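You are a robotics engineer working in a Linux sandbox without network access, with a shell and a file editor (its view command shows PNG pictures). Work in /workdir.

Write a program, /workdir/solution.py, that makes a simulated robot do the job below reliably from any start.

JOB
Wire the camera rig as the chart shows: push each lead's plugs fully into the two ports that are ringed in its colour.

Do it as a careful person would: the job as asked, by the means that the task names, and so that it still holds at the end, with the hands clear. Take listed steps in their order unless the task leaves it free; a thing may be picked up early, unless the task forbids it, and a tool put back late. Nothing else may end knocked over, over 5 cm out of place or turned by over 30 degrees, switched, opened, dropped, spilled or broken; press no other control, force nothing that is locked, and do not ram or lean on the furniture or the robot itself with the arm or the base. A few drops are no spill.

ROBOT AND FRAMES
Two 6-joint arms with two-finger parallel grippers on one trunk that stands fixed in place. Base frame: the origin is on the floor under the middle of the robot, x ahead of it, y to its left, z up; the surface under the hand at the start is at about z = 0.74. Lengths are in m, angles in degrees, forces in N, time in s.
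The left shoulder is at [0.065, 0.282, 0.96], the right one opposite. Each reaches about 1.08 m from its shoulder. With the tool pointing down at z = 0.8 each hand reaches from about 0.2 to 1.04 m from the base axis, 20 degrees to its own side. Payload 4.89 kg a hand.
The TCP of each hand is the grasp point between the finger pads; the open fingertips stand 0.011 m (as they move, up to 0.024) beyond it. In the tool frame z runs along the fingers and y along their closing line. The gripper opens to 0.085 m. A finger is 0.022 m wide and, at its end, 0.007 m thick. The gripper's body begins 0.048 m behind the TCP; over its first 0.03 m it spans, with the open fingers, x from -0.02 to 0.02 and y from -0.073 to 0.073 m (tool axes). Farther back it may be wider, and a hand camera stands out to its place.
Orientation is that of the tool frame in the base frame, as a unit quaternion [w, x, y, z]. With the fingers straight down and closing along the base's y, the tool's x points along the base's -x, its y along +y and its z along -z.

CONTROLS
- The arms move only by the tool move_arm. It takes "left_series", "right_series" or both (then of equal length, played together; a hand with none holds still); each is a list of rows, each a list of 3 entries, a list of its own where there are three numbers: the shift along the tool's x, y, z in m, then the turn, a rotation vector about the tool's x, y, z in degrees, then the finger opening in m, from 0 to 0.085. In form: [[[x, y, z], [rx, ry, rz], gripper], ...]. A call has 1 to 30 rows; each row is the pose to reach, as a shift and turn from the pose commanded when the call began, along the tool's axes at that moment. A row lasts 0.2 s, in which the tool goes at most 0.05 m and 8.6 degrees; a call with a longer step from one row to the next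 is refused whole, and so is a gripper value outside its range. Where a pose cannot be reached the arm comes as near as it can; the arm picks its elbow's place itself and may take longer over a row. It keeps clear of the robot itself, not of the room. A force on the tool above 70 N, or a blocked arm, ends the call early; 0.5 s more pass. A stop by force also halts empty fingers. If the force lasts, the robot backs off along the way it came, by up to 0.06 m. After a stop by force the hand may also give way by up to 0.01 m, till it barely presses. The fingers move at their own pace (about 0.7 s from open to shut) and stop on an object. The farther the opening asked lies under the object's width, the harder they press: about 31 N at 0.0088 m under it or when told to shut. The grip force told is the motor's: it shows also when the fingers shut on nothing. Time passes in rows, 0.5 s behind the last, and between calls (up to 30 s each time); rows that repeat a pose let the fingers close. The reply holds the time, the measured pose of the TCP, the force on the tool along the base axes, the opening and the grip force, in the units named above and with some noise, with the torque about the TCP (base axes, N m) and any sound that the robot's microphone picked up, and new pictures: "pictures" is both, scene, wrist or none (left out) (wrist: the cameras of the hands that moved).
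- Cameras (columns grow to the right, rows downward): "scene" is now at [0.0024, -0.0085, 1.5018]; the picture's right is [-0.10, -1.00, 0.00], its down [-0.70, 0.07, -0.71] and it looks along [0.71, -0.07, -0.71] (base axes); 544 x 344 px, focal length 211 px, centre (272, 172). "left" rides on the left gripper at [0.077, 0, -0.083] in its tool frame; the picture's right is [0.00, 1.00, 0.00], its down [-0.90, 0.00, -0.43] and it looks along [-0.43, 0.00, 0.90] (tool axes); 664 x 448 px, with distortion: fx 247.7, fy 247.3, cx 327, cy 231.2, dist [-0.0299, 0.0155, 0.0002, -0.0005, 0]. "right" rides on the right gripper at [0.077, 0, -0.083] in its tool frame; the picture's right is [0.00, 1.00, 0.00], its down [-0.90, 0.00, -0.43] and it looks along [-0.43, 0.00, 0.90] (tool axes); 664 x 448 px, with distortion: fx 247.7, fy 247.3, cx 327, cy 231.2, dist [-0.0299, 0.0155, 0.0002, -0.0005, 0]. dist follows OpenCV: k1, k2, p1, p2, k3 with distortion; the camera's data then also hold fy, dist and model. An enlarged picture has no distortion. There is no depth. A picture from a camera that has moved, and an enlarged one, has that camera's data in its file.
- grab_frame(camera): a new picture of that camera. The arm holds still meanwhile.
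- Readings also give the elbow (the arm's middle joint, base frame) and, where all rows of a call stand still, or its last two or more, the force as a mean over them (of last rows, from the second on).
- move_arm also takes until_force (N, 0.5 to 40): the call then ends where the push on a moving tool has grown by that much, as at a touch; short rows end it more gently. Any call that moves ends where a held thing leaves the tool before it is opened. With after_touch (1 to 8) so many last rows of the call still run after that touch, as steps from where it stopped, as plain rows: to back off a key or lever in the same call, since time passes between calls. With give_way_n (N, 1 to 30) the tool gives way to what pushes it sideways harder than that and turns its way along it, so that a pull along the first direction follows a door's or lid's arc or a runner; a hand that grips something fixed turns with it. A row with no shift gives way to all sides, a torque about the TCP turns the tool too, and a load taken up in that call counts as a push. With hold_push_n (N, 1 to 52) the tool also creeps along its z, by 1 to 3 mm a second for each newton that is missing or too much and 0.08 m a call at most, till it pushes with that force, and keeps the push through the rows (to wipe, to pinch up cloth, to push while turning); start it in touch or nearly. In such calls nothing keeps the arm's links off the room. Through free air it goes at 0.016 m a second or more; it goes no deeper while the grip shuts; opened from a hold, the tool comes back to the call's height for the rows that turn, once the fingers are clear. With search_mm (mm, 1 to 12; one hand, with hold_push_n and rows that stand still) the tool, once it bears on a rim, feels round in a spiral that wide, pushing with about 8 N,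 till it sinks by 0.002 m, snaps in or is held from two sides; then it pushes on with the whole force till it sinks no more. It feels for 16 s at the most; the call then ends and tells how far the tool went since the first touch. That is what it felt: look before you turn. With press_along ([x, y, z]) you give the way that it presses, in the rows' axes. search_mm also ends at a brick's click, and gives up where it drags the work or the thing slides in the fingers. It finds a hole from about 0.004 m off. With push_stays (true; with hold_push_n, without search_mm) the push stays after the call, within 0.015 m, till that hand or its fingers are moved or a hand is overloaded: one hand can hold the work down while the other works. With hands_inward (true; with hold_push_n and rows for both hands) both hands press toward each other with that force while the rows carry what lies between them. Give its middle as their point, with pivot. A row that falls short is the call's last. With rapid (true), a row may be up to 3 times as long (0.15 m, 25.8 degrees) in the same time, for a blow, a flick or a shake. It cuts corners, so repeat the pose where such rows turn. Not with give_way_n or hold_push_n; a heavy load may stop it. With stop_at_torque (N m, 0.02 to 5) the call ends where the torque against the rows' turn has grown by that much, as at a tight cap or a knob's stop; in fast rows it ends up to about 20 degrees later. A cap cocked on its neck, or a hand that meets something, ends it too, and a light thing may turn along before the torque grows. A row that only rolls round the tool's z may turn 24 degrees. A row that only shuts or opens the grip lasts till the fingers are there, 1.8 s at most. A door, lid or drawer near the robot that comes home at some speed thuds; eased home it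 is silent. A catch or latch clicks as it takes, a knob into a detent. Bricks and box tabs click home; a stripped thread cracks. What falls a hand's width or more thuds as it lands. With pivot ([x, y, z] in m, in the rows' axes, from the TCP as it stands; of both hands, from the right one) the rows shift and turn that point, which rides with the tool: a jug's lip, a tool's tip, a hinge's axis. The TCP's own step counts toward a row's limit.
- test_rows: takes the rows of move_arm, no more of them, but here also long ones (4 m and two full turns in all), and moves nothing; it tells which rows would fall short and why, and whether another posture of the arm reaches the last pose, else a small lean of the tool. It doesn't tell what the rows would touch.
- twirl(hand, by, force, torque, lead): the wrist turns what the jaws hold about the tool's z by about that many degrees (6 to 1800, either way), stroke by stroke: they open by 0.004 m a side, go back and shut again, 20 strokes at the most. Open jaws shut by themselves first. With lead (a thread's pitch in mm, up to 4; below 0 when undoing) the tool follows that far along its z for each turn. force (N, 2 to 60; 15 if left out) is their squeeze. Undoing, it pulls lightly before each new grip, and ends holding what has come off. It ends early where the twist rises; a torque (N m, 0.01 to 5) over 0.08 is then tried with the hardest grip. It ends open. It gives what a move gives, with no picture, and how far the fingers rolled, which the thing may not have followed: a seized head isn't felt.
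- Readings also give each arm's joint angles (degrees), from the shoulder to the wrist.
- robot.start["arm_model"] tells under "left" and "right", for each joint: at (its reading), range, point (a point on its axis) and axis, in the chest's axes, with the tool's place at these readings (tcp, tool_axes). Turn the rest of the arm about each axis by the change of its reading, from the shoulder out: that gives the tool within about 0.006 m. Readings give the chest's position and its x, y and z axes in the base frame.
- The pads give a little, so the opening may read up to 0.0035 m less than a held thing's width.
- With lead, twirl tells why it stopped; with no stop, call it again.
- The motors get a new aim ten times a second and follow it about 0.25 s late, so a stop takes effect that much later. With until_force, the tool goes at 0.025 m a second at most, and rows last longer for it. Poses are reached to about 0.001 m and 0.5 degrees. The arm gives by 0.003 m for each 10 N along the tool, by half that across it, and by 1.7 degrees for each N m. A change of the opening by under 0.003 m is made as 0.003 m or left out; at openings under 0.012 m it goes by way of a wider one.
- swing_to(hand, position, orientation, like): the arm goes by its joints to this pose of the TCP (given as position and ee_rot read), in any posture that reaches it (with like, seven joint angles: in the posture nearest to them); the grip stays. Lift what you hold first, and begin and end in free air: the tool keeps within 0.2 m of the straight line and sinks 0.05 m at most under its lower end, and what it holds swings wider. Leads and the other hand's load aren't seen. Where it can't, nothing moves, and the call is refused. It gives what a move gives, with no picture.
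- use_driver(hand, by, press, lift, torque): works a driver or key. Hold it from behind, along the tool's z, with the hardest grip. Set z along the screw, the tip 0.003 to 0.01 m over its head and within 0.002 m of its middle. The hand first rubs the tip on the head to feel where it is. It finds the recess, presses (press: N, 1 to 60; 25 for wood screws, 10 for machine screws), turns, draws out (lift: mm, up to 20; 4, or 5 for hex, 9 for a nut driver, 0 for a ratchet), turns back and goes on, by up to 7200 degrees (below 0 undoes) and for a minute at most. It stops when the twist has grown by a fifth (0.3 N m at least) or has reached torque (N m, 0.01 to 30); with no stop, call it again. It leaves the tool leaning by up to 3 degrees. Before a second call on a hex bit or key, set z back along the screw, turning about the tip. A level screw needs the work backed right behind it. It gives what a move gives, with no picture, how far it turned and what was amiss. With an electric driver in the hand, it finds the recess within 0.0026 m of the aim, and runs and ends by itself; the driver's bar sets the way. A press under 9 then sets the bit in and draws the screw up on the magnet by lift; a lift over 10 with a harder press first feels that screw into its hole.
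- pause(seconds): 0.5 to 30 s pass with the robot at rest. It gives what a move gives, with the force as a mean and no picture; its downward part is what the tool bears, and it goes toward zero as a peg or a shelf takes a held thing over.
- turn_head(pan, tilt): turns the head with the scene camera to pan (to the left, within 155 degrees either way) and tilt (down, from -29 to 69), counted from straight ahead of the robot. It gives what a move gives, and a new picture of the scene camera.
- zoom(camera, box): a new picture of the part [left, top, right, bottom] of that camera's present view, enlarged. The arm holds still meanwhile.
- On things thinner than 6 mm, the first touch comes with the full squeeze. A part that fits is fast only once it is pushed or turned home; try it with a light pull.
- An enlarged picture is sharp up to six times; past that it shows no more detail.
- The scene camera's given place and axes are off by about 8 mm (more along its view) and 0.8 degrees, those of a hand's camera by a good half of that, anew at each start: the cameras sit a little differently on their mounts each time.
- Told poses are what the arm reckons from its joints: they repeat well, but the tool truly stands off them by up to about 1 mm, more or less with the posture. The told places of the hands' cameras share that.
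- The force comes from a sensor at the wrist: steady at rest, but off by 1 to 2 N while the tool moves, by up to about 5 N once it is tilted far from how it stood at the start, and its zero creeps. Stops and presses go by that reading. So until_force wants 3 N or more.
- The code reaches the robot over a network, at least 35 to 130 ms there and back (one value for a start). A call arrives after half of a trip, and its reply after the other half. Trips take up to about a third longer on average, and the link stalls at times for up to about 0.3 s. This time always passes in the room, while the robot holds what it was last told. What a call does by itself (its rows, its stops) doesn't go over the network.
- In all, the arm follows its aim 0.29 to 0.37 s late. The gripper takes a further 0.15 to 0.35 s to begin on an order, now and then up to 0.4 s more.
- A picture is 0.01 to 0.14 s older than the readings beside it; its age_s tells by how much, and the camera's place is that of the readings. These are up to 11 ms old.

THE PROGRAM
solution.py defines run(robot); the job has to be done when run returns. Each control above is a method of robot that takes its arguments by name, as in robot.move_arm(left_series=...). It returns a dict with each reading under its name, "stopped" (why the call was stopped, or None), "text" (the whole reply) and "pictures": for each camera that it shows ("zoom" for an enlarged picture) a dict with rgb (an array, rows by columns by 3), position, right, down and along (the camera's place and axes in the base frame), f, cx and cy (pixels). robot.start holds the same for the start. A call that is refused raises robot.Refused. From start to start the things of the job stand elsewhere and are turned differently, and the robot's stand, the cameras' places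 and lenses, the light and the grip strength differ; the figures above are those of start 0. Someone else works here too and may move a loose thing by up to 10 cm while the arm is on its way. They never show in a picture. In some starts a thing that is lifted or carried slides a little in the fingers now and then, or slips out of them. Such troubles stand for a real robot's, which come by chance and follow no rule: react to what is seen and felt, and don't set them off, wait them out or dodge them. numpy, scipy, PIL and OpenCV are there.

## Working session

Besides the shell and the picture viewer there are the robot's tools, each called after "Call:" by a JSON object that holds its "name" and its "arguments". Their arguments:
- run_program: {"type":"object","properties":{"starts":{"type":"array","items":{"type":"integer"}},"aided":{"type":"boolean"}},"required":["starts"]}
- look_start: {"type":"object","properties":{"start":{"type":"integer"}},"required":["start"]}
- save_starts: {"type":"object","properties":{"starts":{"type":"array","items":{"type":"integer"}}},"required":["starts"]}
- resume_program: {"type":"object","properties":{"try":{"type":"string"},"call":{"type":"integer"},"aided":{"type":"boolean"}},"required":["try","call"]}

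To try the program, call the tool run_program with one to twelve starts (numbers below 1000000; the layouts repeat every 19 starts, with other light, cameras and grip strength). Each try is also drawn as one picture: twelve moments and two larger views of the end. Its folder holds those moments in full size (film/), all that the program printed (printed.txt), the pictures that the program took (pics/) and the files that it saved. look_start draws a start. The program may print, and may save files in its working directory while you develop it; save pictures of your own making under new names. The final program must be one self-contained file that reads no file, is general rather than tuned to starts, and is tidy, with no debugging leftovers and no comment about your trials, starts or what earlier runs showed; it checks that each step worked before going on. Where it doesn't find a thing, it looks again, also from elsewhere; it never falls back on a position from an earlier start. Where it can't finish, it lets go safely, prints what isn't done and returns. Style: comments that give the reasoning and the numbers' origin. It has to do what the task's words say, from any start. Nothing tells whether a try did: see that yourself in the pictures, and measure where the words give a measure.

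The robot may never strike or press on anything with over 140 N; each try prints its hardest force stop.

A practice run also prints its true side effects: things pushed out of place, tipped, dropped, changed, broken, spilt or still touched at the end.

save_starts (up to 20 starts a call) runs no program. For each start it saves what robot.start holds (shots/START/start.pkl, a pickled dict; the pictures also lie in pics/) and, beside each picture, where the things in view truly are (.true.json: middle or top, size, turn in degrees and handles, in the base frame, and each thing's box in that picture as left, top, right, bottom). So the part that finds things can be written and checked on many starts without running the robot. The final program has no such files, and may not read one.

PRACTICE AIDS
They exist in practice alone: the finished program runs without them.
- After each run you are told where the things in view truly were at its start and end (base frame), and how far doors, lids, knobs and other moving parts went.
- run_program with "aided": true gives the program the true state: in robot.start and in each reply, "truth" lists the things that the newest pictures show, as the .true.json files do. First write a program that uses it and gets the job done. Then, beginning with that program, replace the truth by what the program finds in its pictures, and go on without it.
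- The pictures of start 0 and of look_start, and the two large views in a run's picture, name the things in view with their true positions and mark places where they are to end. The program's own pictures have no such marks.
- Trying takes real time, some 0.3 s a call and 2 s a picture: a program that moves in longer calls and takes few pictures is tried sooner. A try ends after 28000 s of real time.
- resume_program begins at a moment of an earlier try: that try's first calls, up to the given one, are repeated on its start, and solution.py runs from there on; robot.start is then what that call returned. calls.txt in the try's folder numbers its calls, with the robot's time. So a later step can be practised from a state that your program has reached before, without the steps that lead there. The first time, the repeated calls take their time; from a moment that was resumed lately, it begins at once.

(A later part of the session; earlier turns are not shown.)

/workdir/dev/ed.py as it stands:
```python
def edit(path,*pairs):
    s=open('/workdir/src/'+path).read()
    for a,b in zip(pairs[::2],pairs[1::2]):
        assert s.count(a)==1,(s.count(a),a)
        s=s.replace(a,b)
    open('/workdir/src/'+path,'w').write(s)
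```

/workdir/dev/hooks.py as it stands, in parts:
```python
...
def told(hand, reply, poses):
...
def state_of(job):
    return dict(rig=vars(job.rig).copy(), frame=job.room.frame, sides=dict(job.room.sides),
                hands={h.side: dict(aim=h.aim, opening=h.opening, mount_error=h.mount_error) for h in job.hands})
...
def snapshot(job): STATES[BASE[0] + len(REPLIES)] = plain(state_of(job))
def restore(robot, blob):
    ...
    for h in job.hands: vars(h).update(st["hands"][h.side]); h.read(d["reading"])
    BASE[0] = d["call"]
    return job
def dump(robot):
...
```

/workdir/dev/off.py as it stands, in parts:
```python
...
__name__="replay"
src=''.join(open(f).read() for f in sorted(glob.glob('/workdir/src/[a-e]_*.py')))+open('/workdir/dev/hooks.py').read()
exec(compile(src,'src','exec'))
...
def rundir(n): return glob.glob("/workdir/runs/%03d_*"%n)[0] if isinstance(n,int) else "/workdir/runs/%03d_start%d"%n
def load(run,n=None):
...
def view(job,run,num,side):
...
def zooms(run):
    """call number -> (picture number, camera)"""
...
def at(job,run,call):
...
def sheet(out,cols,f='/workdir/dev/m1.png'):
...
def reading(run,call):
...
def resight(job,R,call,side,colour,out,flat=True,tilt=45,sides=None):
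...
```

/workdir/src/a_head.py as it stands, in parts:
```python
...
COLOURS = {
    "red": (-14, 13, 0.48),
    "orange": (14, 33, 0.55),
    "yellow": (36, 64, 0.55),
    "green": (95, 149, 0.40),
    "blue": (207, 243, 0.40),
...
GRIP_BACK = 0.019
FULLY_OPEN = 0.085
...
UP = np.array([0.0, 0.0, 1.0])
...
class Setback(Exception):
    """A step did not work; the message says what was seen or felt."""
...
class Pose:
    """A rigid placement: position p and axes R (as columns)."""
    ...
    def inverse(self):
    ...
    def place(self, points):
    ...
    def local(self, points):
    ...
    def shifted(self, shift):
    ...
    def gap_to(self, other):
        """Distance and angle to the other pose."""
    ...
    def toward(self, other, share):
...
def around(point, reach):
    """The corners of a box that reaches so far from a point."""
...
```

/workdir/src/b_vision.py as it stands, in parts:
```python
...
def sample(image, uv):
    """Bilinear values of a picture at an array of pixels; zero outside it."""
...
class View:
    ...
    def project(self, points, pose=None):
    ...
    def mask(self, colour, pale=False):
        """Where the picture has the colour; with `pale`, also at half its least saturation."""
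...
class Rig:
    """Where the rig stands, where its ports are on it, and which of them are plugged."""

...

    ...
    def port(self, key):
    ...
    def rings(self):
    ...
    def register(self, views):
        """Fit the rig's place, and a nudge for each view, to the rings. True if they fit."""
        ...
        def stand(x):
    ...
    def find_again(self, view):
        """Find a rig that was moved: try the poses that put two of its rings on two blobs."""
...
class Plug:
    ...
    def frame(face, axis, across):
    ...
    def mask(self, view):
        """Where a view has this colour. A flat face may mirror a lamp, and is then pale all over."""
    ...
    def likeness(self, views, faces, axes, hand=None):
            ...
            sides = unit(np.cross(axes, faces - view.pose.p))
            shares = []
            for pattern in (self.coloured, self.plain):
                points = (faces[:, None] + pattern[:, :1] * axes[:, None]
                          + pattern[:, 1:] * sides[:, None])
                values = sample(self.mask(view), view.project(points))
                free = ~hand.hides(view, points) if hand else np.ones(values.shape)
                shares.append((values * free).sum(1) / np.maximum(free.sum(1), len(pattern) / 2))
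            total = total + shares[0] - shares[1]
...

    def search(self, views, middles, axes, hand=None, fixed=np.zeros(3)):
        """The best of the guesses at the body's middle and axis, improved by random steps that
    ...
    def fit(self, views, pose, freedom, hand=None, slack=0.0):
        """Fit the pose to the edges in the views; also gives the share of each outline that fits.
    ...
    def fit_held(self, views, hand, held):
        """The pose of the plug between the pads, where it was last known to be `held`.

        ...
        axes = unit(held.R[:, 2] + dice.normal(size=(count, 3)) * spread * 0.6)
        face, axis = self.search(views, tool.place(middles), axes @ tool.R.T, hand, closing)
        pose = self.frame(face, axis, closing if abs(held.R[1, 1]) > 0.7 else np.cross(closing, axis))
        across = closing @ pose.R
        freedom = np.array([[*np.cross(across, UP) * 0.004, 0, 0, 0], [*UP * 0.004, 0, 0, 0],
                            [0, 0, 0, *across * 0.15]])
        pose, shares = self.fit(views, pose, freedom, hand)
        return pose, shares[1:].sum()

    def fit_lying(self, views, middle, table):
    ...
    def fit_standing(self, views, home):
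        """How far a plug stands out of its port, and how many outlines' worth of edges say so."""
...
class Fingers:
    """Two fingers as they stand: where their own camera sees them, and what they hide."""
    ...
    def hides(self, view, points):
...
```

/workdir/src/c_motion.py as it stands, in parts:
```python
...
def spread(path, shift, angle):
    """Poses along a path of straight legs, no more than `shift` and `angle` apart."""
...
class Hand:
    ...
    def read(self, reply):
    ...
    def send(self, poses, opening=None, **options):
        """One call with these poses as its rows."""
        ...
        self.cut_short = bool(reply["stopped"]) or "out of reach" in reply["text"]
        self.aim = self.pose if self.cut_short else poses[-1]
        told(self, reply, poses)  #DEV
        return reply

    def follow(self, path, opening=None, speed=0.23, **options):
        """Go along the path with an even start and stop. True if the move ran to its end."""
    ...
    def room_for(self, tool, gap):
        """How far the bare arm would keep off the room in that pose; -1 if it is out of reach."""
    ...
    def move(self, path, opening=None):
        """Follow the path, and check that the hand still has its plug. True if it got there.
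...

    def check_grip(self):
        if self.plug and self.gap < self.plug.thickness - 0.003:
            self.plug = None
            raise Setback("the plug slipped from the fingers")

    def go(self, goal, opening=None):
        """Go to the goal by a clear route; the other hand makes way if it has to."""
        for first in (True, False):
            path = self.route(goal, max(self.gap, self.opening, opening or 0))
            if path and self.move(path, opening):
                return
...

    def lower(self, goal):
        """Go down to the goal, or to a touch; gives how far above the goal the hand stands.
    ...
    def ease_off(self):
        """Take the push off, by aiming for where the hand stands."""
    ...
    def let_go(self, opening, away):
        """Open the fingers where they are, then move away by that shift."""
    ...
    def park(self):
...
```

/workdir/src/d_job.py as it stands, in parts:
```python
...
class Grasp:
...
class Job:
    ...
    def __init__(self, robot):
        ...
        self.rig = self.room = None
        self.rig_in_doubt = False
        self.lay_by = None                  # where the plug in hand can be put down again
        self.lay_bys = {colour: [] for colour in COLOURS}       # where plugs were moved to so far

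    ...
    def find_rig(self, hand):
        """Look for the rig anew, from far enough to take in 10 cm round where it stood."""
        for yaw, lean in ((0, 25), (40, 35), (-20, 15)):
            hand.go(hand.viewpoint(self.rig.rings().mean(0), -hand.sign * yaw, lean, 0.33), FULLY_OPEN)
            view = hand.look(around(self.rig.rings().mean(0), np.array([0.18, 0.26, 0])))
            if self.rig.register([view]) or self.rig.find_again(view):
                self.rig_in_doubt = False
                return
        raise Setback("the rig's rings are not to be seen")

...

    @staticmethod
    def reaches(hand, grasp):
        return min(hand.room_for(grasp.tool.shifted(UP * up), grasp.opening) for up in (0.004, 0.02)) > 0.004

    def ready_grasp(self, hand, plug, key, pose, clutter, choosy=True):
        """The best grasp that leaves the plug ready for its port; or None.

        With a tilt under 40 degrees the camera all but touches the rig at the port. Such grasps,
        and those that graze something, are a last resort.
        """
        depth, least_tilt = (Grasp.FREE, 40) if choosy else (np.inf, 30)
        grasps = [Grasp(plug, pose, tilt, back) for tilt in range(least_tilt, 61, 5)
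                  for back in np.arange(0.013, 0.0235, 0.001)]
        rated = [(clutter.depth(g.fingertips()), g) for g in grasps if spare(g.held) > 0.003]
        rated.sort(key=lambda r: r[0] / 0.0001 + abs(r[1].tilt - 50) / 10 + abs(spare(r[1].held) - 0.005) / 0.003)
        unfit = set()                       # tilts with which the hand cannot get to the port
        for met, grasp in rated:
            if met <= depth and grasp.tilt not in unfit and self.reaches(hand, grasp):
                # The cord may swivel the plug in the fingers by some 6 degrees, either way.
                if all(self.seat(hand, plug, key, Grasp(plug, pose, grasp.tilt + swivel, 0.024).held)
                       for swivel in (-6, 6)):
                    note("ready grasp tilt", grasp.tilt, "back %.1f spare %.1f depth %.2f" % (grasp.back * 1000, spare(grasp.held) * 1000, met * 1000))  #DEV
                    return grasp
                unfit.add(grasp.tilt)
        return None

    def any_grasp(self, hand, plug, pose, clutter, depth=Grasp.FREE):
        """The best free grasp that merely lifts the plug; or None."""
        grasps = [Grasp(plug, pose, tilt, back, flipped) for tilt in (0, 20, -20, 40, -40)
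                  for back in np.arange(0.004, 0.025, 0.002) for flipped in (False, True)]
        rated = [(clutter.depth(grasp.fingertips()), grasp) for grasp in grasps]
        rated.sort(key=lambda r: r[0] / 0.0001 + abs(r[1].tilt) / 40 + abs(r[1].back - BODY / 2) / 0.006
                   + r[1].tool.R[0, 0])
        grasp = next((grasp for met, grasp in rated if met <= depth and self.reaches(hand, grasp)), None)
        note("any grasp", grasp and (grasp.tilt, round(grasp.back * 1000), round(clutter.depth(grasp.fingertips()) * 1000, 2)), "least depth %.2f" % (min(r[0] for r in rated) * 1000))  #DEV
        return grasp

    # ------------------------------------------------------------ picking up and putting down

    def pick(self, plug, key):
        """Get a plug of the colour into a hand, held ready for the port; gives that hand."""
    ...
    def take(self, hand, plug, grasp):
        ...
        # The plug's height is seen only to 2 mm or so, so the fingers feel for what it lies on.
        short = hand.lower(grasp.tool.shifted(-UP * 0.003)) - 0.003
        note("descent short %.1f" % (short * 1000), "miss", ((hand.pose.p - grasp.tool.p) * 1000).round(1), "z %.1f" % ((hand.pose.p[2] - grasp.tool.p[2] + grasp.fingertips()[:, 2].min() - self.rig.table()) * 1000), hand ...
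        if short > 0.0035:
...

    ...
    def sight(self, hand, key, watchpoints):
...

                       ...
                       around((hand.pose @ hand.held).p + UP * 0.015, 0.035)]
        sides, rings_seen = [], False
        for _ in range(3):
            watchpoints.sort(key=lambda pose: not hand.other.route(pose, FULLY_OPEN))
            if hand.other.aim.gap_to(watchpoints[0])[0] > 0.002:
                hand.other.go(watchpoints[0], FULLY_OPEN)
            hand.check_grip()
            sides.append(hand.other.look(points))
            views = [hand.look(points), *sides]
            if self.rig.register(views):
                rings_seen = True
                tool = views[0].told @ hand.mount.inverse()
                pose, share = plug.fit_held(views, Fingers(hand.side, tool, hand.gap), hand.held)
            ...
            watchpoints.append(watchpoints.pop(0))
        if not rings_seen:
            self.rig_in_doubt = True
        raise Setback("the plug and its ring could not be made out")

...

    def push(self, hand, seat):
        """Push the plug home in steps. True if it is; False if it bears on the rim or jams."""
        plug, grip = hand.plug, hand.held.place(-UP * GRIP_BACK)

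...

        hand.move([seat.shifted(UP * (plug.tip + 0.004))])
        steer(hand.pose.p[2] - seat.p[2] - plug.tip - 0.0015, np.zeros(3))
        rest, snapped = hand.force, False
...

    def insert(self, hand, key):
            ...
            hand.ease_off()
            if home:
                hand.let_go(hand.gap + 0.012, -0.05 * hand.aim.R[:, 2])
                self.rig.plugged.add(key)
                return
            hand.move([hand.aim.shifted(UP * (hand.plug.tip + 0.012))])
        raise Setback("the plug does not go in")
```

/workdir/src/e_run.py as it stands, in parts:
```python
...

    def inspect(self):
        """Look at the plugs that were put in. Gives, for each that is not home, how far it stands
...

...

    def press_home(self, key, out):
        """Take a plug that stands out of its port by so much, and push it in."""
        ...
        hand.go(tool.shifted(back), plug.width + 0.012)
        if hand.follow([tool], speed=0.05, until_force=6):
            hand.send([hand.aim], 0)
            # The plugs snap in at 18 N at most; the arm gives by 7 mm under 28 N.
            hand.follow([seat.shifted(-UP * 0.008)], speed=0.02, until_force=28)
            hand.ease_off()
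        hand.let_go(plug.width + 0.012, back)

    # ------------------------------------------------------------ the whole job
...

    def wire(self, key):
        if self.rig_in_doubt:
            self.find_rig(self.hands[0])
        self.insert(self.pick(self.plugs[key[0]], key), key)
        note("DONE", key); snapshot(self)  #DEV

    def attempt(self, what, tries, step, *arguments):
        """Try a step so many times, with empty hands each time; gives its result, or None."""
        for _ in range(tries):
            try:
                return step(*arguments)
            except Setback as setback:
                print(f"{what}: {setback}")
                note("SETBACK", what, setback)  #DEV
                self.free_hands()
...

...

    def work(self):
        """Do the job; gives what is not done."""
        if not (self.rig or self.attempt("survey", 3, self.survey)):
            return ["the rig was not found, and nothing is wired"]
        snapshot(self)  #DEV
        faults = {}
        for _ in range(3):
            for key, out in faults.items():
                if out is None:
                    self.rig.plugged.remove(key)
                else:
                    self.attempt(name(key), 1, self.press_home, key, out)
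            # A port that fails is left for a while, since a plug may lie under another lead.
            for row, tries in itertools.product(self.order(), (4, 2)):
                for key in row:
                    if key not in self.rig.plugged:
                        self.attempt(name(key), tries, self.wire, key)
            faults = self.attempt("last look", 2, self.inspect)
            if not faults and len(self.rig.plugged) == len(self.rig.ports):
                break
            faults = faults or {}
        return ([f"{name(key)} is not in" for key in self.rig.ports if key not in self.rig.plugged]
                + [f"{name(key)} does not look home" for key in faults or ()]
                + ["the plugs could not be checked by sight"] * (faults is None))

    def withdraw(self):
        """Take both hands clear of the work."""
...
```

View /workdir/dev/m1.png

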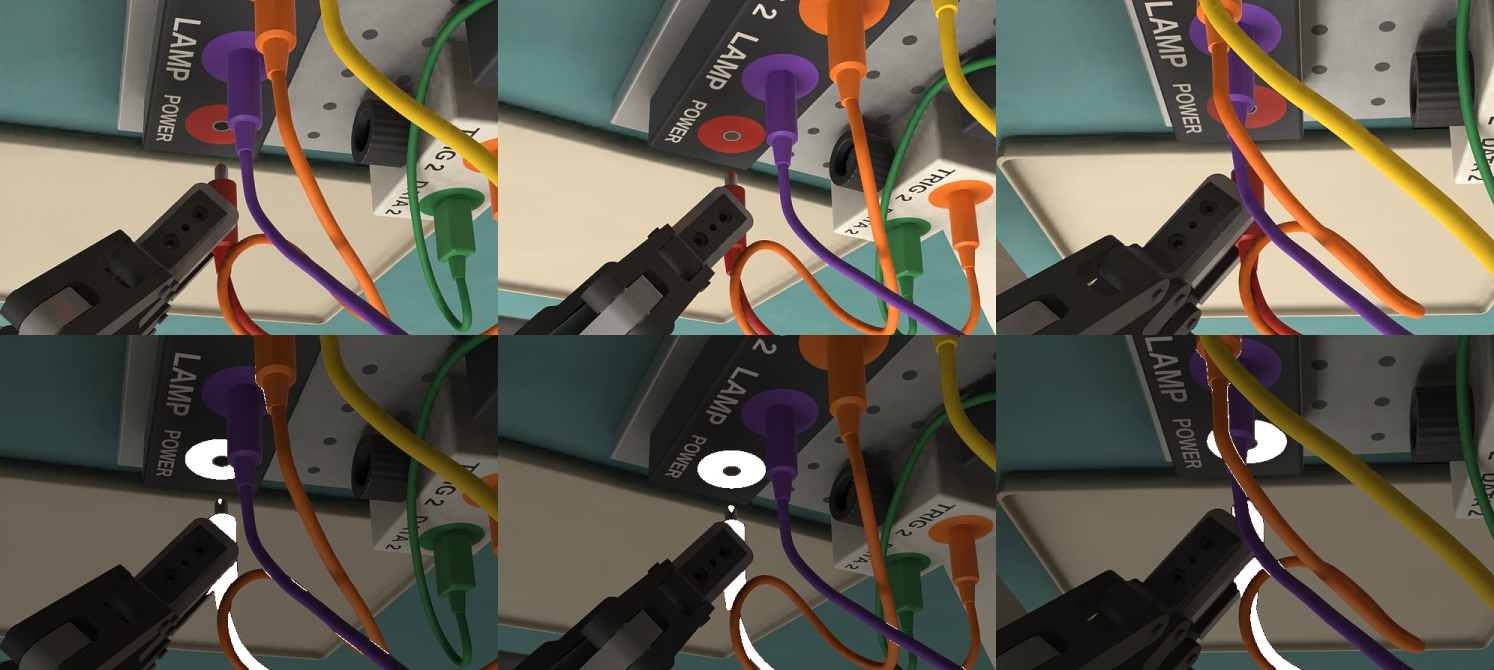

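```bash
cd /workdir && grep -h "   call" runs/013*/log.txt | sed -E 's/.*call (left|right) [0-9]+ //; s/row [0-9]+//g; s/\((left|right) hand\)//; s/ F .*//' | sort | uniq -c | sort -rn | head; awk '$2>="#270" && $2<="#291"' runs/013_start8/log.txt | grep -v register | cut -c1-170 | tail -12
cat > dev/t9.py <<'E'
exec(open('/workdir/dev/off.py').read())
for R,cs in (((13,8),range(270,292)),((13,10),[329])):
  d=pickle.load(open(rundir(R)+'/replies.pkl','rb'))
  for c in cs:
    n,kw,r=d['replies'][c-1]
    if n=='move_arm' and (r['stopped'] or 'out of' in r['text']): print(c,[k for k in kw],r['stopped'],[l for l in r['text'].split('\n') if 'reach' in l or 'heard' in l])
E
python3 dev/t9.py
```

```text
    144  ['heard: snap']
     88 stopped in  : the force on the tool changed by as muc []
     45 stopped in  : the force on the tool changed by as much []
      1 stopped in  : the held thing left the tool; the comman []
  43.7 #28 lying purple left mid [0.6823 0.2814 0.7513] rig [-103.  220.] tail 4 pitch -5 roll 0 share 1.00
  43.7 #28 ready grasp tilt 50 back 20.0 spare 5.1 depth 0.00
 434.9 #271    call right 5 stopped in row 5 (right hand): the force on the tool changed by as muc [] F [0.2 0.5 2.1] gap 0.0192
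 434.9 #271 descent short -0.7 miss [-0.8  0.3 -0.7] z 5.3 [0.2 0.5 2.1]
 443.8 #276    call right 6 stopped in row 6 (right hand): the force on the tool changed by as muc [] F [0.4 0.4 1.8] gap 0.012
 443.8 #276 put down short 4.8
 448.5 #281 lying orange right mid [ 0.7087 -0.199   0.7507] rig [ -79. -260.] tail 24 pitch -0 roll 0 share 1.00
 448.5 #281 ready grasp tilt 45 back 21.0 spare 5.4 depth 0.00
 451.4 #283 lying2 orange mid [ 0.7081 -0.1993  0.7509] rig [ -79. -261.] tail 23 pitch -6 roll 0 share 0.98
 451.4 #283 ready grasp tilt 50 back 20.0 spare 5.1 depth 0.00
 455.2 #285 descent short -2.7 miss [ 0.1  0.1 -2.7] z 5.1 [0.3 0.1 1.4]
271 ['right_series', 'until_force'] stopped in row 5 (right hand): the force on the tool changed by as much as was asked; the commanded pose now lies on the row's line, as far along as the tool got []
276 ['right_series', 'until_force'] stopped in row 6 (right hand): the force on the tool changed by as much as was asked; the commanded pose now lies on the row's line, as far along as the tool got []
329 ['left_series'] stopped in row 3 (left hand): the held thing left the tool; the commanded pose is now the measured one []
```

```bash
cd /workdir && cat > /tmp/e1.py <<'E'
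import sys; sys.path.insert(0,'/workdir/dev')
from ed import edit
edit('c_motion.py',
'''        self.aim = self.pose if self.cut_short else poses[-1]
''','''        if "on the row's line" in reply["text"]:
            line = spread([self.aim, *poses], 0.0002, 1)
            self.aim = min(line, key=lambda pose: np.linalg.norm(pose.p - self.pose.p))
        else:
            self.aim = self.pose if self.cut_short else poses[-1]
''')
edit('d_job.py',
'''        short = hand.lower(grasp.tool.shifted(-UP * 0.003)) - 0.003
''','''        # A touch that comes too soon may be the sensor's noise, and counts only if it comes twice.
        for _ in range(2):
            short = hand.lower(grasp.tool.shifted(-UP * 0.003)) - 0.003
            if short < 0.002:
                break
''')
edit('b_vision.py',
'''            shares = []
            for pattern in (self.coloured, self.plain):
                points = (faces[:, None] + pattern[:, :1] * axes[:, None]
                          + pattern[:, 1:] * sides[:, None])
                values = sample(self.mask(view), view.project(points))
                free = ~hand.hides(view, points) if hand else np.ones(values.shape)
''','''            others = np.max([view.mask(colour) for colour in COLOURS if colour != self.colour], 0)
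            shares = []
            for pattern in (self.coloured, self.plain):
                points = (faces[:, None] + pattern[:, :1] * axes[:, None]
                          + pattern[:, 1:] * sides[:, None])
                pixels = view.project(points)
                values = sample(self.mask(view), pixels)
                free = np.ones(values.shape)
                if hand:                    # the nearer finger and other leads may be in front
                    free = ~hand.hides(view, points) & (sample(others, pixels) < 0.5)
''',
'''        face, axis = self.search(views, tool.place(middles), axes @ tool.R.T, hand, closing)
        pose = self.frame(face, axis, closing if abs(held.R[1, 1]) > 0.7 else np.cross(closing, axis))
        across = closing @ pose.R
        freedom = np.array([[*np.cross(across, UP) * 0.004, 0, 0, 0], [*UP * 0.004, 0, 0, 0],
                            [0, 0, 0, *across * 0.15]])
        pose, shares = self.fit(views, pose, freedom, hand)
        return pose, shares[1:].sum()
''','''        found = self.search(views, tool.place(middles), axes @ tool.R.T, hand, closing)
        fits = []
        for face, axis in (found, (tool.place(held.p * [1, 0, 1]), tool.R @ held.R[:, 2])):
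            pose = self.frame(face, axis, closing if abs(held.R[1, 1]) > 0.7 else np.cross(closing, axis))
            across = closing @ pose.R
            freedom = np.array([[*np.cross(across, UP) * 0.004, 0, 0, 0], [*UP * 0.004, 0, 0, 0],
                                [0, 0, 0, *across * 0.15]])
            fits.append(self.fit(views, pose, freedom, hand))
        self.fits = fits  #DEV
        pose, shares = max(fits, key=lambda fit: fit[1].sum())
        return pose, shares[1:].sum()
''')
E
python3 /tmp/e1.py; cat > dev/t9.py <<'E'
exec(open('/workdir/dev/off.py').read())
out=[]
job=load((13,16),351)
for c,s in ((351,[350]),(354,[350,353]),(357,[350,353,356])):
    o=[]; t=time.time(); resight(job,(13,16),c,'right','red',o,True,50,sides=s); print([f[1] for f in job.plugs['red'].fits],time.time()-t); out+=o[1:]
sheet(out,3)
E
python3 dev/t9.py 2>&1 | grep "^[0-9\[]"
```

```text
351 share 0.60 tip in tool [11.63 -0.15 39.95] angle 48.1 spare 2.7
[array([0.32  , 0.2195]), array([0.4, 0.6])] 0.3670938014984131
354 share 0.95 tip in tool [11.66 -0.35 39.96] angle 48.2 spare 2.7
[array([0.36  , 0.1389, 0.4   ]), array([0.4   , 0.6333, 0.32  ])] 0.5044369697570801
357 share 1.19 tip in tool [11.86 -0.4  39.75] angle 48.1 spare 2.7
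[array([0.32  , 0.2564, 0.16  , 0.0357]), array([0.44  , 0.5862, 0.32  , 0.2857])] 0.7510578632354736
```

View /workdir/dev/m1.png

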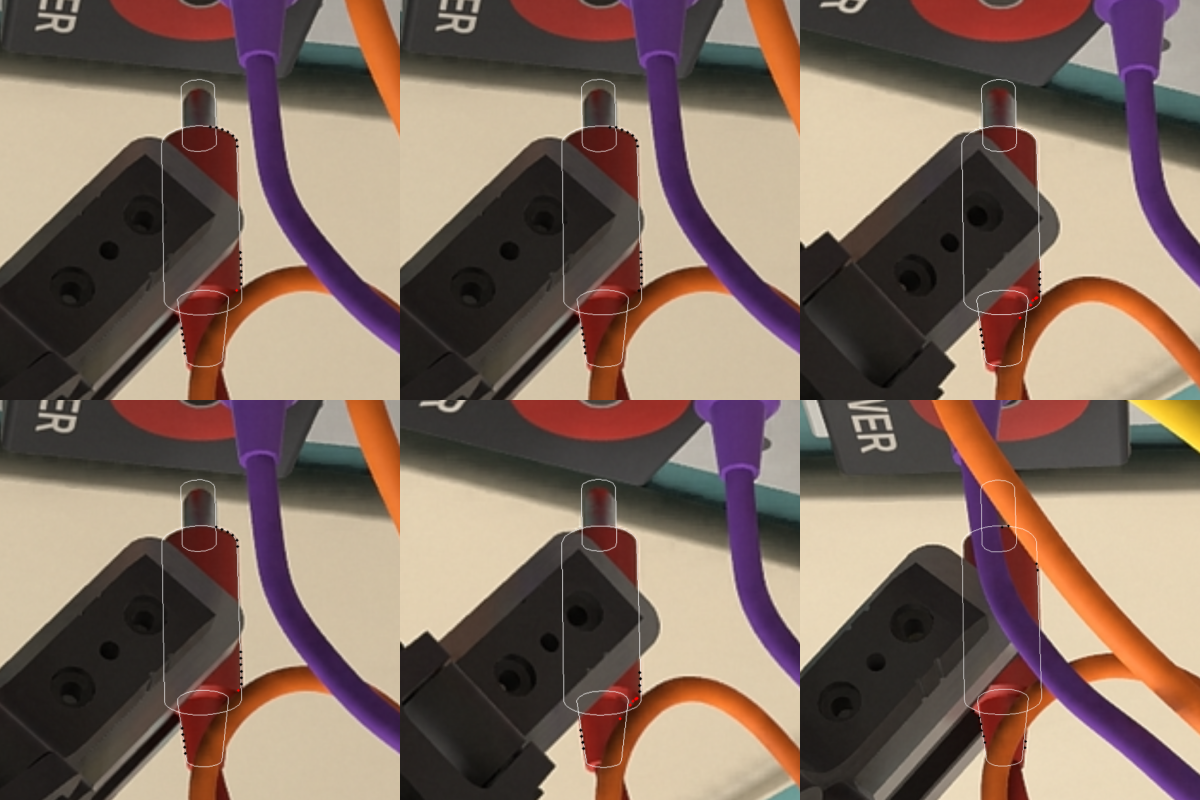

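```bash
cd /workdir && cat > dev/t10.py <<'E'
exec(open('/workdir/dev/off.py').read())
import re
note=lambda *a:None
s=open('/workdir/src/b_vision.py').read()
old=dict(globals()); exec(s.replace(' & (sample(others, pixels) < 0.5)',''),old)
bad=[0,0,0]; n=0
for st in (1,4,7,8,10,12,13,14,15,16,17,18):
    R=(13,st); Z=zooms(R); last=None
    for l in open(rundir(R)+'/log.txt'):
        m=re.search(r'ready grasp tilt (\d+) back ([\d.]+)',l)
        if m: tilt,back=int(m[1]),float(m[2])/1000; fresh=True
        m=re.search(r"#(\d+) sight \('(\w+)', '(\w+)'\) share ([\d.]+)",l)
        if m and fresh:
            fresh=False; c=int(m[1]); job=load(R,c); side=Z[c][1]; h=job.hands[side=='right']; h.read(reading(R,c))
            views=[at(job,R,c),at(job,R,c-1)]; job.rig.register(views); tool=views[0].told@h.mount.inverse()
            res=[]
            for plug in (job.plugs[m[2]],old['Plug'](m[2])):
                held=Grasp(plug,plug.frame(np.zeros(3),np.array([-1.,0,0]),np.array([0,1.,0]) if abs(h.gap-plug.width)<.0015 else UP),tilt,back).held
                pose,share=plug.fit_held(views,Fingers(side,tool,h.gap),held); res.append(plug.fits)
            fits=[res[0][0],res[1][0],res[0][1]]; best=max(fits,key=lambda f:f[1].sum())
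            d=[np.linalg.norm(f[0].place(UP*plug.tip)-best[0].place(UP*plug.tip))*1000 for f in fits]; n+=1
            for i in range(3): bad[i]+=d[i]>0.5
            if max(d)>0.5: print(st,c,m[2],m[3],np.round(d,1),[f[1].round(2) for f in fits])
print(n,bad)
E
time python3 dev/t10.py
```

```text
1 64 yellow device [11.5 11.4  0. ] [array([0.36, 0.17]), array([0.36, 0.17]), array([0.44, 0.94])]
4 65 yellow device [ 0.  11.7  0.1] [array([0.44, 0.91]), array([0.36, 0.16]), array([0.44, 0.91])]
15 346 purple hub [9.3 9.3 0. ] [array([0.4 , 0.21]), array([0.4 , 0.21]), array([0.44, 0.43])]
16 351 red hub [10.   8.8  0. ] [array([0.32, 0.28]), array([0.32, 0.32]), array([0.4, 0.6])]
17 205 green hub [ 0.   0.  12.9] [array([0.04, 0.91]), array([0.04, 0.91]), array([0.  , 0.38])]
147 [np.int64(3), np.int64(4), np.int64(1)]
real	1m25.422s
user	1m24.822s
sys	0m0.500s
```

```bash
cd /workdir && cat > /tmp/e1.py <<'E'
import sys; sys.path.insert(0,'/workdir/dev')
from ed import edit
edit('b_vision.py',
'''            others = np.max([view.mask(colour) for colour in COLOURS if colour != self.colour], 0)
''','',
'''                pixels = view.project(points)
                values = sample(self.mask(view), pixels)
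                free = np.ones(values.shape)
                if hand:                    # the nearer finger and other leads may be in front
                    free = ~hand.hides(view, points) & (sample(others, pixels) < 0.5)
''','''                values = sample(self.mask(view), view.project(points))
                free = ~hand.hides(view, points) if hand else np.ones(values.shape)
''',
'''        self.fits = fits  #DEV
''','',
'''        fits = []
        for face, axis in (found,''','''        fits = []                           # a cord in front can mislead the search, hence two starts
        for face, axis in (found,''')
E
python3 /tmp/e1.py; ls shots | head -30 | tr '\n' ' '; ls shots/0 shots/0/pics; python3 -c "
import json,glob
for f in glob.glob('/workdir/shots/0/pics/*scene*.true.json'):
    d=json.load(open(f)); print(type(d), len(d))
    for t in (d if isinstance(d,list) else d.get('things',d)): print(str(t)[:170])
" | tail -12; ls runs/013_start10 runs/013_start10/film; grep -h register runs/01[23]*/log.txt | sed -E 's/.*rig mm\/deg \[([^]]*)\].*/\1/' | awk '{m=sqrt($1*$1+$2*$2); if(m>M)M=m} END{print M}'
```

```text
0 1 10 11 12 13 14 15 16 17 18 2 3 4 5 6 7 8 9 shots/0:
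pics
start.pkl

shots/0/pics:
000_left.json
000_left.png
000_left.true.json
000_right.json
000_right.png
000_right.true.json
000_scene.json
000_scene.png
000_scene.true.json
{'name': 'yellow plug', 'centre': [0.658, 0.311, 0.75], 'size': [0.012, 0.012, 0.052], 'yaw': -93.0, 'tilt': 90, 'foot_top_z': [0.744, 0.756]}
{'name': 'yellow plug', 'centre': [0.656, 0.271, 0.75], 'size': [0.012, 0.012, 0.052], 'yaw': -93.0, 'tilt': 90, 'foot_top_z': [0.744, 0.756]}
{'name': 'purple lead', 'centre': [0.772, 0.202, 0.746], 'corners': [[0.675, 0.187, 0.75], [0.854, 0.187, 0.746], [0.856, 0.215, 0.746], [0.677, 0.227, 0.75]], 'top_z': 0
{'name': 'purple plug', 'centre': [0.656, 0.229, 0.75], 'size': [0.012, 0.012, 0.048], 'yaw': -93.0, 'tilt': 90, 'foot_top_z': [0.744, 0.756]}
{'name': 'purple plug', 'centre': [0.654, 0.189, 0.75], 'size': [0.012, 0.012, 0.048], 'yaw': -93.0, 'tilt': 90, 'foot_top_z': [0.744, 0.756]}
{'name': 'red lead', 'centre': [0.755, -0.292, 0.746], 'corners': [[0.659, -0.276, 0.75], [0.66, -0.316, 0.75], [0.836, -0.303, 0.746], [0.838, -0.272, 0.746]], 'top_z': 
{'name': 'red plug', 'centre': [0.637, -0.277, 0.75], 'size': [0.012, 0.012, 0.048], 'yaw': -88.0, 'tilt': 90, 'foot_top_z': [0.744, 0.756]}
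{'name': 'red plug', 'centre': [0.639, -0.317, 0.75], 'size': [0.012, 0.012, 0.048], 'yaw': -88.0, 'tilt': 90, 'foot_top_z': [0.744, 0.756]}
{'name': 'orange lead', 'centre': [0.759, -0.374, 0.746], 'corners': [[0.662, -0.358, 0.75], [0.664, -0.398, 0.75], [0.842, -0.382, 0.746], [0.841, -0.354, 0.746]], 'top_
{'name': 'orange plug', 'centre': [0.638, -0.359, 0.75], 'size': [0.012, 0.012, 0.052], 'yaw': -88.0, 'tilt': 90, 'foot_top_z': [0.744, 0.756]}
{'name': 'orange plug', 'centre': [0.64, -0.399, 0.75], 'size': [0.012, 0.012, 0.052], 'yaw': -88.0, 'tilt': 90, 'foot_top_z': [0.744, 0.756]}
{'name': 'green lead', 'centre': [0.762, -0.456, 0.746], 'corners': [[0.665, -0.44, 0.75], [0.667, -0.48, 0.75], [0.84, -0.472, 0.746], [0.841, -0.439, 0.746]], 'top_z': 
runs/013_start10:
calls.txt
film
film.png
log.txt
pics
printed.txt
replies.pkl
solution.py

runs/013_start10/film:
00_0s.png
01_24s.png
02_58s.png
03_80s.png
04_103s.png
05_131s.png
06_188s.png
07_234s.png
08_294s.png
09_366s.png
10_506s.png
11_583s.png
1.44125
```

```bash
cd /workdir && python3 -c "
import json,glob,collections
c=collections.Counter()
for f in glob.glob('/workdir/shots/*/pics/*.true.json'):
    d=json.load(open(f))
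    for t in (d if isinstance(d,list) else d.get('things',d)): c[t['name']]+=1
print(c)
d=json.load(open('/workdir/shots/0/pics/000_right.true.json')); print([t['name'] for t in d] if isinstance(d,list) else {k:(len(v) if hasattr(v,'__len__') else v) for k,v in d.items()})
"; grep -h -A0 "sight" runs/01[123]*/log.txt | sed -E 's/.*moved in hand \[([^]]*)\] \[([^]]*)\].*/\1 \2/' | awk '{m=sqrt($1*$1+$3*$3); h[int(m)]++} END{for(k=0;k<30;k++) if(h[k]) printf "%d:%d ",k,h[k]; print ""}'
```

```text
Counter({'blue plug': 114, 'yellow plug': 114, 'purple plug': 114, 'red plug': 114, 'orange plug': 114, 'blue lead': 57, 'yellow lead': 57, 'purple lead': 57, 'red lead': 57, 'orange lead': 57, 'green lead': 57})
{'time_s': 0.0, 'things': 16}
0:488 1:113 2:23 3:5 4:9 5:3 6:2 7:2 8:1 23:1 
```

```bash
cd /workdir && for c in "'blue', 'hub'" "'yellow', 'hub'" "'purple', 'device'" "'green', 'device'"; do grep -B12 "DONE ($c" runs/013_start13/log.txt | grep -E "push|DONE" | cut -c1-110; done; grep -h standing runs/013*/log.txt | awk '{k=$4 $5; n[k]++; s[k]+=$7; q[k]+=$7*$7; if($9/$11<m[k]||m[k]=="")m[k]=$9/$11} END{for(k in n) printf "%s %.2f sd %.2f minshare %.2f\n",k,s[k]/n[k],sqrt(q[k]/n[k]-(s[k]/n[k])^2),m[k]}' | sort
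```

```text
 357.7 #229   push left 10.9 off [-0.09  0.19] F [0. 0. 0.] turn 0.57 
 359.2 #230   push left 7.9 off [0.51 0.39] F [ 1.3 -0.8  2.9] turn 0.67 
 360.6 #231   push left 6.7 off [ 0.7  -0.08] F [1.5 1.6 7.3] turn 0.20 
 361.9 #232   push left 4.5 off [0.7  0.59] F [ 0.2  0.5 12.3] turn 0.41 
 363.3 #233   push left -0.0 off [0.6  0.29] F [3.2 1.  9.7] turn 0.39 snap
 367.6 #236 DONE ('blue', 'hub')
 399.6 #254   push left 15.3 off [ 0.46 -0.01] F [0. 0. 0.] turn 0.40 
 400.9 #255   push left 11.2 off [-0.37  0.06] F [ 0.1 -0.4 -0.4] turn 0.15 
 402.3 #256   push left 9.5 off [-0.73 -0.05] F [0. 1. 4.] turn 0.41 
 403.7 #257   push left 5.8 off [0.11 0.15] F [-1.6  0.2  5.5] turn 0.17 
 405.1 #258   push left 4.5 off [-0.21  0.18] F [-0.4  0.5 10.6] turn 0.54 
 406.5 #259   push left 3.6 off [-0.02  0.19] F [-0.4  0.6 15.2] turn 0.54 
 407.9 #260   push left -0.5 off [0.11 0.08] F [-0.9  1.4 15.4] turn 0.28 snap
 412.0 #263 DONE ('yellow', 'hub')
  60.7 #41   push left 11.1 off [ 0.03 -0.68] F [0. 0. 0.] turn 0.31 
  62.1 #42   push left 8.3 off [-0.45  0.12] F [-0.5  0.2  3.2] turn 0.39 
  63.5 #43   push left 6.7 off [-0.38  0.1 ] F [0.7 0.8 6.8] turn 0.30 
  64.8 #44   push left 4.7 off [0.19 0.02] F [-3.2  0.9 10.7] turn 0.29 
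  66.2 #45   push left 4.2 off [-0.03  0.25] F [-1.8 -0.4 14.8] turn 0.69 
  67.6 #46   push left -0.2 off [0.01 0.07] F [ 1.7  1.3 14.4] turn 0.29 snap
  71.8 #49 DONE ('purple', 'device')
 257.5 #166   push left 10.6 off [-0.43  0.  ] F [0. 0. 0.] turn 0.30 
 258.9 #167   push left 8.4 off [-0.37  0.16] F [-3.1 -0.2  3.1] turn 0.39 
 260.4 #168   push left 6.5 off [-0.27  0.69] F [-0.7 -0.5  7.3] turn 0.29 
 261.8 #169   push left 5.2 off [-0.45  0.52] F [-3.8  1.2 12.7] turn 0.40 
 263.2 #170   push left 0.8 off [-0.39  0.25] F [-0.3  1.6 10.9] turn 0.46 snap
 267.4 #173 DONE ('green', 'device')
('blue','device') 0.86 sd 0.27 minshare 0.28
('blue','hub') 0.96 sd 0.16 minshare 0.44
('green','device') 0.82 sd 0.20 minshare 0.30
('green','hub') 1.10 sd 0.12 minshare 0.41
('orange','device') 0.35 sd 0.27 minshare 0.34
('orange','hub') 0.53 sd 0.14 minshare 0.43
('purple','device') 0.39 sd 0.25 minshare 0.30
('purple','hub') 0.45 sd 0.18 minshare 0.37
('red','device') 0.12 sd 0.40 minshare 0.31
('red','hub') 0.14 sd 0.15 minshare 0.36
('yellow','device') 0.45 sd 0.46 minshare 0.28
('yellow','hub') 0.36 sd 0.18 minshare 0.39
```

```bash
cd /workdir && cat > /tmp/e1.py <<'E'
import sys; sys.path.insert(0,'/workdir/dev')
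from ed import edit
edit('c_motion.py',
'''    def check_grip(self):
        if self.plug and self.gap < self.plug.thickness - 0.003:
            self.plug = None
            raise Setback("the plug slipped from the fingers")
''','''    def lost_plug(self):
        return self.plug and self.gap < self.plug.thickness - 0.003

    def check_grip(self):
        if self.lost_plug():
            self.plug = None
            raise Setback("the plug slipped from the fingers")
''')
edit('d_job.py',
'''        self.rig_in_doubt = False
        self.lay_by = None ''','''        self.done = set()                   # the ports whose plugs were felt or seen to be home
        self.lay_by = None ''',
'''        """Look for the rig anew, from far enough to take in 10 cm round where it stood."""
        for yaw, lean in ((0, 25), (40, 35), (-20, 15)):
            hand.go(hand.viewpoint(self.rig.rings().mean(0), -hand.sign * yaw, lean, 0.33), FULLY_OPEN)
            view = hand.look(around(self.rig.rings().mean(0), np.array([0.18, 0.26, 0])))
            if self.rig.register([view]) or self.rig.find_again(view):
                self.rig_in_doubt = False
                return
''','''        """See if the rig still stands where it stood, from far enough to take in 10 cm round it."""
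        middle = self.rig.rings().mean(0)
        for pose in (hand.home(), *(hand.viewpoint(middle, -hand.sign * yaw, lean, 0.36)
                                    for yaw, lean in ((0, 25), (40, 35)))):
            hand.go(pose, FULLY_OPEN)
            view = hand.look(around(middle, np.array([0.17, 0.24, 0])))
            if self.rig.register([view]) or self.rig.find_again(view):
                return
''',
'''        sides, rings_seen = [], False
''','''        sides = []
''',
'''                rings_seen = True
''','',
'''        if not rings_seen:
            self.rig_in_doubt = True
''','',
'''        """Push the plug home in steps. True if it is; False if it bears on the rim or jams."""''',
'''        """Push the plug home in steps. True if it is; False if it bears on the rim, jams or slips."""''',
'''        hand.move([seat.shifted(UP * (plug.tip + 0.004))])
''','''        hand.follow([seat.shifted(UP * (plug.tip + 0.004))], speed=0.09)
''',
'''            hand.check_grip()
            force = hand.force - rest
''','''            if hand.lost_plug():
                break
            force = hand.force - rest
''',
'''            if home:
                hand.let_go(hand.gap + 0.012, -0.05 * hand.aim.R[:, 2])
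                self.rig.plugged.add(key)
                return
''','''            if home or hand.lost_plug():
                hand.let_go(hand.plug.width + 0.012, -0.05 * hand.aim.R[:, 2])
                self.rig.plugged.add(key)
                if not home:
                    raise Setback("the plug slipped from the fingers at the port")
                return
''')
edit('b_vision.py','''"""Where the rig stands, where its ports are on it, and which of them are plugged."""''','''"""Where the rig stands, where its ports are on it, and in which of them a plug may stand."""''')
s=open('/workdir/src/e_run.py').read()
a=s.index('    def inspect(self):'); b=s.index('    def press_home')
s=s[:a]+'''    def inspect(self, keys):
        """Look at these ports. Gives how far each plug stands out, or None if there is none.

        Cords hide a part of each plug, so the views of two places of each hand are fitted
        together, and those of two more places each if some plug still seems amiss.
        """
        views, outs = [], dict.fromkeys(keys)
        for places in (((0, 50), (45, 45)), ((-25, 40), (80, 50))):
            amiss = [key for key, out in outs.items() if not self.is_home(out)]
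            for hand in self.hands if amiss else ():
                hand.other.park()
                target = self.rig.pose.place([0.06, hand.sign * 0.03, 0.02])
                points = np.concatenate([around(ring + UP * 0.02, 0.025) for ring in self.rig.rings()])
                for yaw, lean in places:
                    pose = hand.viewpoint(target, -hand.sign * yaw, lean, 0.28)
                    if hand.room_for(pose, FULLY_OPEN) > 0.03:
                        hand.go(pose, FULLY_OPEN)
                        view = hand.look(points)
                        if self.rig.register([view]) or self.rig.find_again(view):
                            views.append(view)
            for key in amiss:
                out, share = self.plugs[key[0]].fit_standing(views, self.rig.home(key))
                note("standing", key, "out %.1f share %.2f of %d" % (out * 1000, share, len(views)))  #DEV
                # A plug that is there shows a third of its outline, an empty ring under a tenth.
                outs[key] = out if share > 0.14 * len(views) else None
        if keys and len(views) < 2:
            raise Setback("the rig's rings are not to be seen")
        return outs

    @staticmethod
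    def is_home(out):
        """A plug that is home is seen up to 1.5 mm out; the catch holds one back from 3.5 mm on."""
        return out is not None and out < 0.0025

'''+s[b:]
a=s.index('    def wire(self'); b=s.index('    def attempt')
s=s[:a]+'''    def wire(self, key):
        """One try at a port. A plug that stands there already is pushed on, not fetched."""
        out = self.inspect([key])[key] if key in self.rig.plugged else None
        if out is None:
            self.rig.plugged.discard(key)
            hand = self.pick(self.plugs[key[0]], key)
            self.find_rig(hand.other)
            self.insert(hand, key)
        elif not self.is_home(out):
            self.press_home(key, out)
        self.done.add(key)
        note("DONE", key); snapshot(self)  #DEV

'''+s[b:]
a=s.index('    def work(self'); b=s.index('    def withdraw')
s=s[:a]+'''    def work(self):
        """Do the job; gives what is not done."""
        if not self.rig:  #DEV
          if not self.attempt("the survey", 3, self.survey):  #DEV
            return ["no rig"]  #DEV
        if self.rig is None and not self.attempt("the survey", 3, self.survey):
            return ["the rig was not found, and nothing is wired"]
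        snapshot(self)  #DEV
        for _ in range(3):
            # A port that fails is left for a while, since a plug may lie under another lead.
            for row, tries in itertools.product(self.order(), (4, 2)):
                for key in row:
                    if key not in self.done:
                        self.attempt(name(key), tries, self.wire, key)
            outs = self.attempt("the last look", 2, self.inspect, self.rig.plugged)
            if outs:
                self.done = {key for key, out in outs.items() if self.is_home(out)}
            if len(self.done) == len(self.rig.ports):
                break
        return ([f"{name(key)} is not home" for key in self.rig.ports if key not in self.done]
                + ["the plugs could not be checked by sight"] * (outs is None))

'''+s[b:]
s=s.replace('''        if not self.rig:  #DEV
          if not self.attempt("the survey", 3, self.survey):  #DEV
            return ["no rig"]  #DEV
        if self.rig is None and not self.attempt("the survey", 3, self.survey):
''','''        if not self.attempt("the survey", 3, self.survey):
''')
s=s.replace('''        if hand.follow([tool], speed=0.05, until_force=6):
            hand.send([hand.aim], 0)
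            # The plugs snap in at 18 N at most; the arm gives by 7 mm under 28 N.
            hand.follow([seat.shifted(-UP * 0.008)], speed=0.02, until_force=28)
            hand.ease_off()
        hand.let_go(plug.width + 0.012, back)
''','''        home = False
        if hand.follow([tool], speed=0.05, until_force=6):
            hand.send([hand.aim], 0)
            hand.plug, hand.held = plug, seat.inverse() @ self.rig.home(key)
            home = self.drive(hand, seat)
        hand.let_go(plug.width + 0.012, back)
        if not home:
            raise Setback("the plug stands in its port, but does not go home")
''')
open('/workdir/src/e_run.py','w').write(s)
s=open('/workdir/src/d_job.py').read()
a=s.index('    def push(self')
s=s[:a]+'''    @staticmethod
    def steer(hand, seat, drop, force=np.zeros(3)):
        """Go down by `drop`, and bring the grip back over the hole, since the arm bends under a push.

        What the hole itself pushes the hand aside (0.3 mm for each N) is not fought.
        """
        grip = hand.held.place(-UP * GRIP_BACK)
        off = hand.pose.place(grip) - seat.place(grip) - 0.0003 * force
        axes = seat.R @ hand.pose.R.T @ hand.aim.R
        goal = Pose(hand.aim.place(grip) - [off[0], off[1], drop] - axes @ grip, axes)
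        return hand.send([hand.aim.toward(goal, 0.5), goal, goal])

    def push(self, hand, seat):
        """Push the plug home in steps. True if it is; False if it bears on the rim, jams or slips."""
        grip, rest, snapped = hand.held.place(-UP * GRIP_BACK), hand.force, False
        for _ in range(18):
            force = hand.force - rest
            left = (hand.pose.place(grip) - seat.place(grip))[2]
            note("  push left %.1f" % (left * 1000), "off", ((hand.pose.place(grip) - seat.place(grip))[:2] * 1000).round(2), "F", force.round(1), "turn %.2f" % hand.pose.gap_to(seat)[1], "snap" * snapped)  #DEV
            # The plugs snap in at 18 N at most, and nothing resists before the tip is in.
            on_rim = force[2] > 6 and left > hand.plug.tip - 0.0007
            if (snapped and left < 0.0015) or on_rim or force[2] > 34 or left < -0.002 or hand.lost_plug():
                break
            snapped |= "snap" in self.steer(hand, seat, 0.004, force)["text"]
        hand.ease_off()
        return snapped and left < 0.003

    def insert(self, hand, key):
        plug = hand.plug
        # The plug is least well seen in the pads' plane, so later tries are set off in that plane,
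        # by what the tip's chamfer takes up.
        for tries, aside in enumerate((0, 0, 0.0012, -0.0012)):
            seat = self.aim(hand, key, tries)
            seat = seat.shifted(aside * np.cross(UP, seat.R[:, 1]))
            hand.follow([seat.shifted(UP * (plug.tip + 0.004))], speed=0.09)
            self.steer(hand, seat, hand.pose.p[2] - seat.p[2] - plug.tip - 0.0015)
            home = self.push(hand, seat)
            if home or hand.lost_plug():
                hand.let_go(max(hand.gap, plug.thickness) + 0.012, -0.05 * hand.aim.R[:, 2])
                self.rig.plugged.add(key)
                if not home:
                    raise Setback("the plug slipped from the fingers at the port")
                return
            hand.move([hand.aim.shifted(UP * (plug.tip + 0.012))])
        raise Setback("the plug does not go in")
'''
open('/workdir/src/d_job.py','w').write(s)
edit('e_run.py','self.drive(hand, seat)','self.push(hand, seat)')
edit('c_motion.py','''        """Go to the goal by a clear route; the other hand makes way if it has to."""
''','''        """Go to the goal by a clear route; the other hand makes way if it has to."""
        if np.all(np.less(self.aim.gap_to(goal), (1e-6, 1e-3))):
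            return
''')
edit('d_job.py','''            if hand.other.aim.gap_to(watchpoints[0])[0] > 0.002:
                hand.other.go(watchpoints[0], FULLY_OPEN)
''','''            hand.other.go(watchpoints[0], FULLY_OPEN)
''')
E
python3 /tmp/e1.py; python3 - <<'E'
s=open('/workdir/dev/hooks.py').read()
s=s.replace("return dict(rig=vars(job.rig).copy(),","return dict(done=job.done, rig=vars(job.rig).copy(),")
s=s.replace("    BASE[0] = d[\"call\"]\n","    BASE[0] = d[\"call\"]; job.done = st.get('done', set(rig.plugged)); job.survey = lambda: True\n")
open('/workdir/dev/hooks.py','w').write(s)
E
cat > dev/t9.py <<'E'
exec(open('/workdir/dev/off.py').read())
# does the parked hand see the rig?
for st in range(19):
    f=glob.glob('/workdir/runs/01[23]_start%d/replies.pkl'%st)
    if not f: continue
    job=load((int(f[0].split('/')[-2][:3]),st),40)
    for h in job.hands:
        cam=h.home()@h.mount; p=h.robot.start['pictures'][h.side]; s=cam.local(job.rig.rings()); uv=s[:,:2]/s[:,2:]*p['f']+[p['cx'],p['cy']]
        if h.side=='left': print(st,uv.min(0).round(),uv.max(0).round(),s[:,2].mean().round(2))
E
python3 dev/t9.py
```

```text
1 [123. 259.] [272. 312.] 0.46
2 [142. 289.] [276. 333.] 0.5
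3 [145. 294.] [279. 336.] 0.5
4 [124. 257.] [276. 309.] 0.45
6 [103. 226.] [269. 286.] 0.41
7 [126. 263.] [272. 314.] 0.46
8 [153. 304.] [281. 344.] 0.52
9 [151. 304.] [279. 345.] 0.52
10 [130. 269.] [275. 318.] 0.47
12 [143. 291.] [276. 336.] 0.5
13 [116. 249.] [271. 303.] 0.44
14 [110. 239.] [268. 297.] 0.43
15 [127. 265.] [275. 314.] 0.46
16 [122. 253.] [276. 307.] 0.45
17 [121. 257.] [270. 310.] 0.45
18 [151. 301.] [281. 342.] 0.52
```

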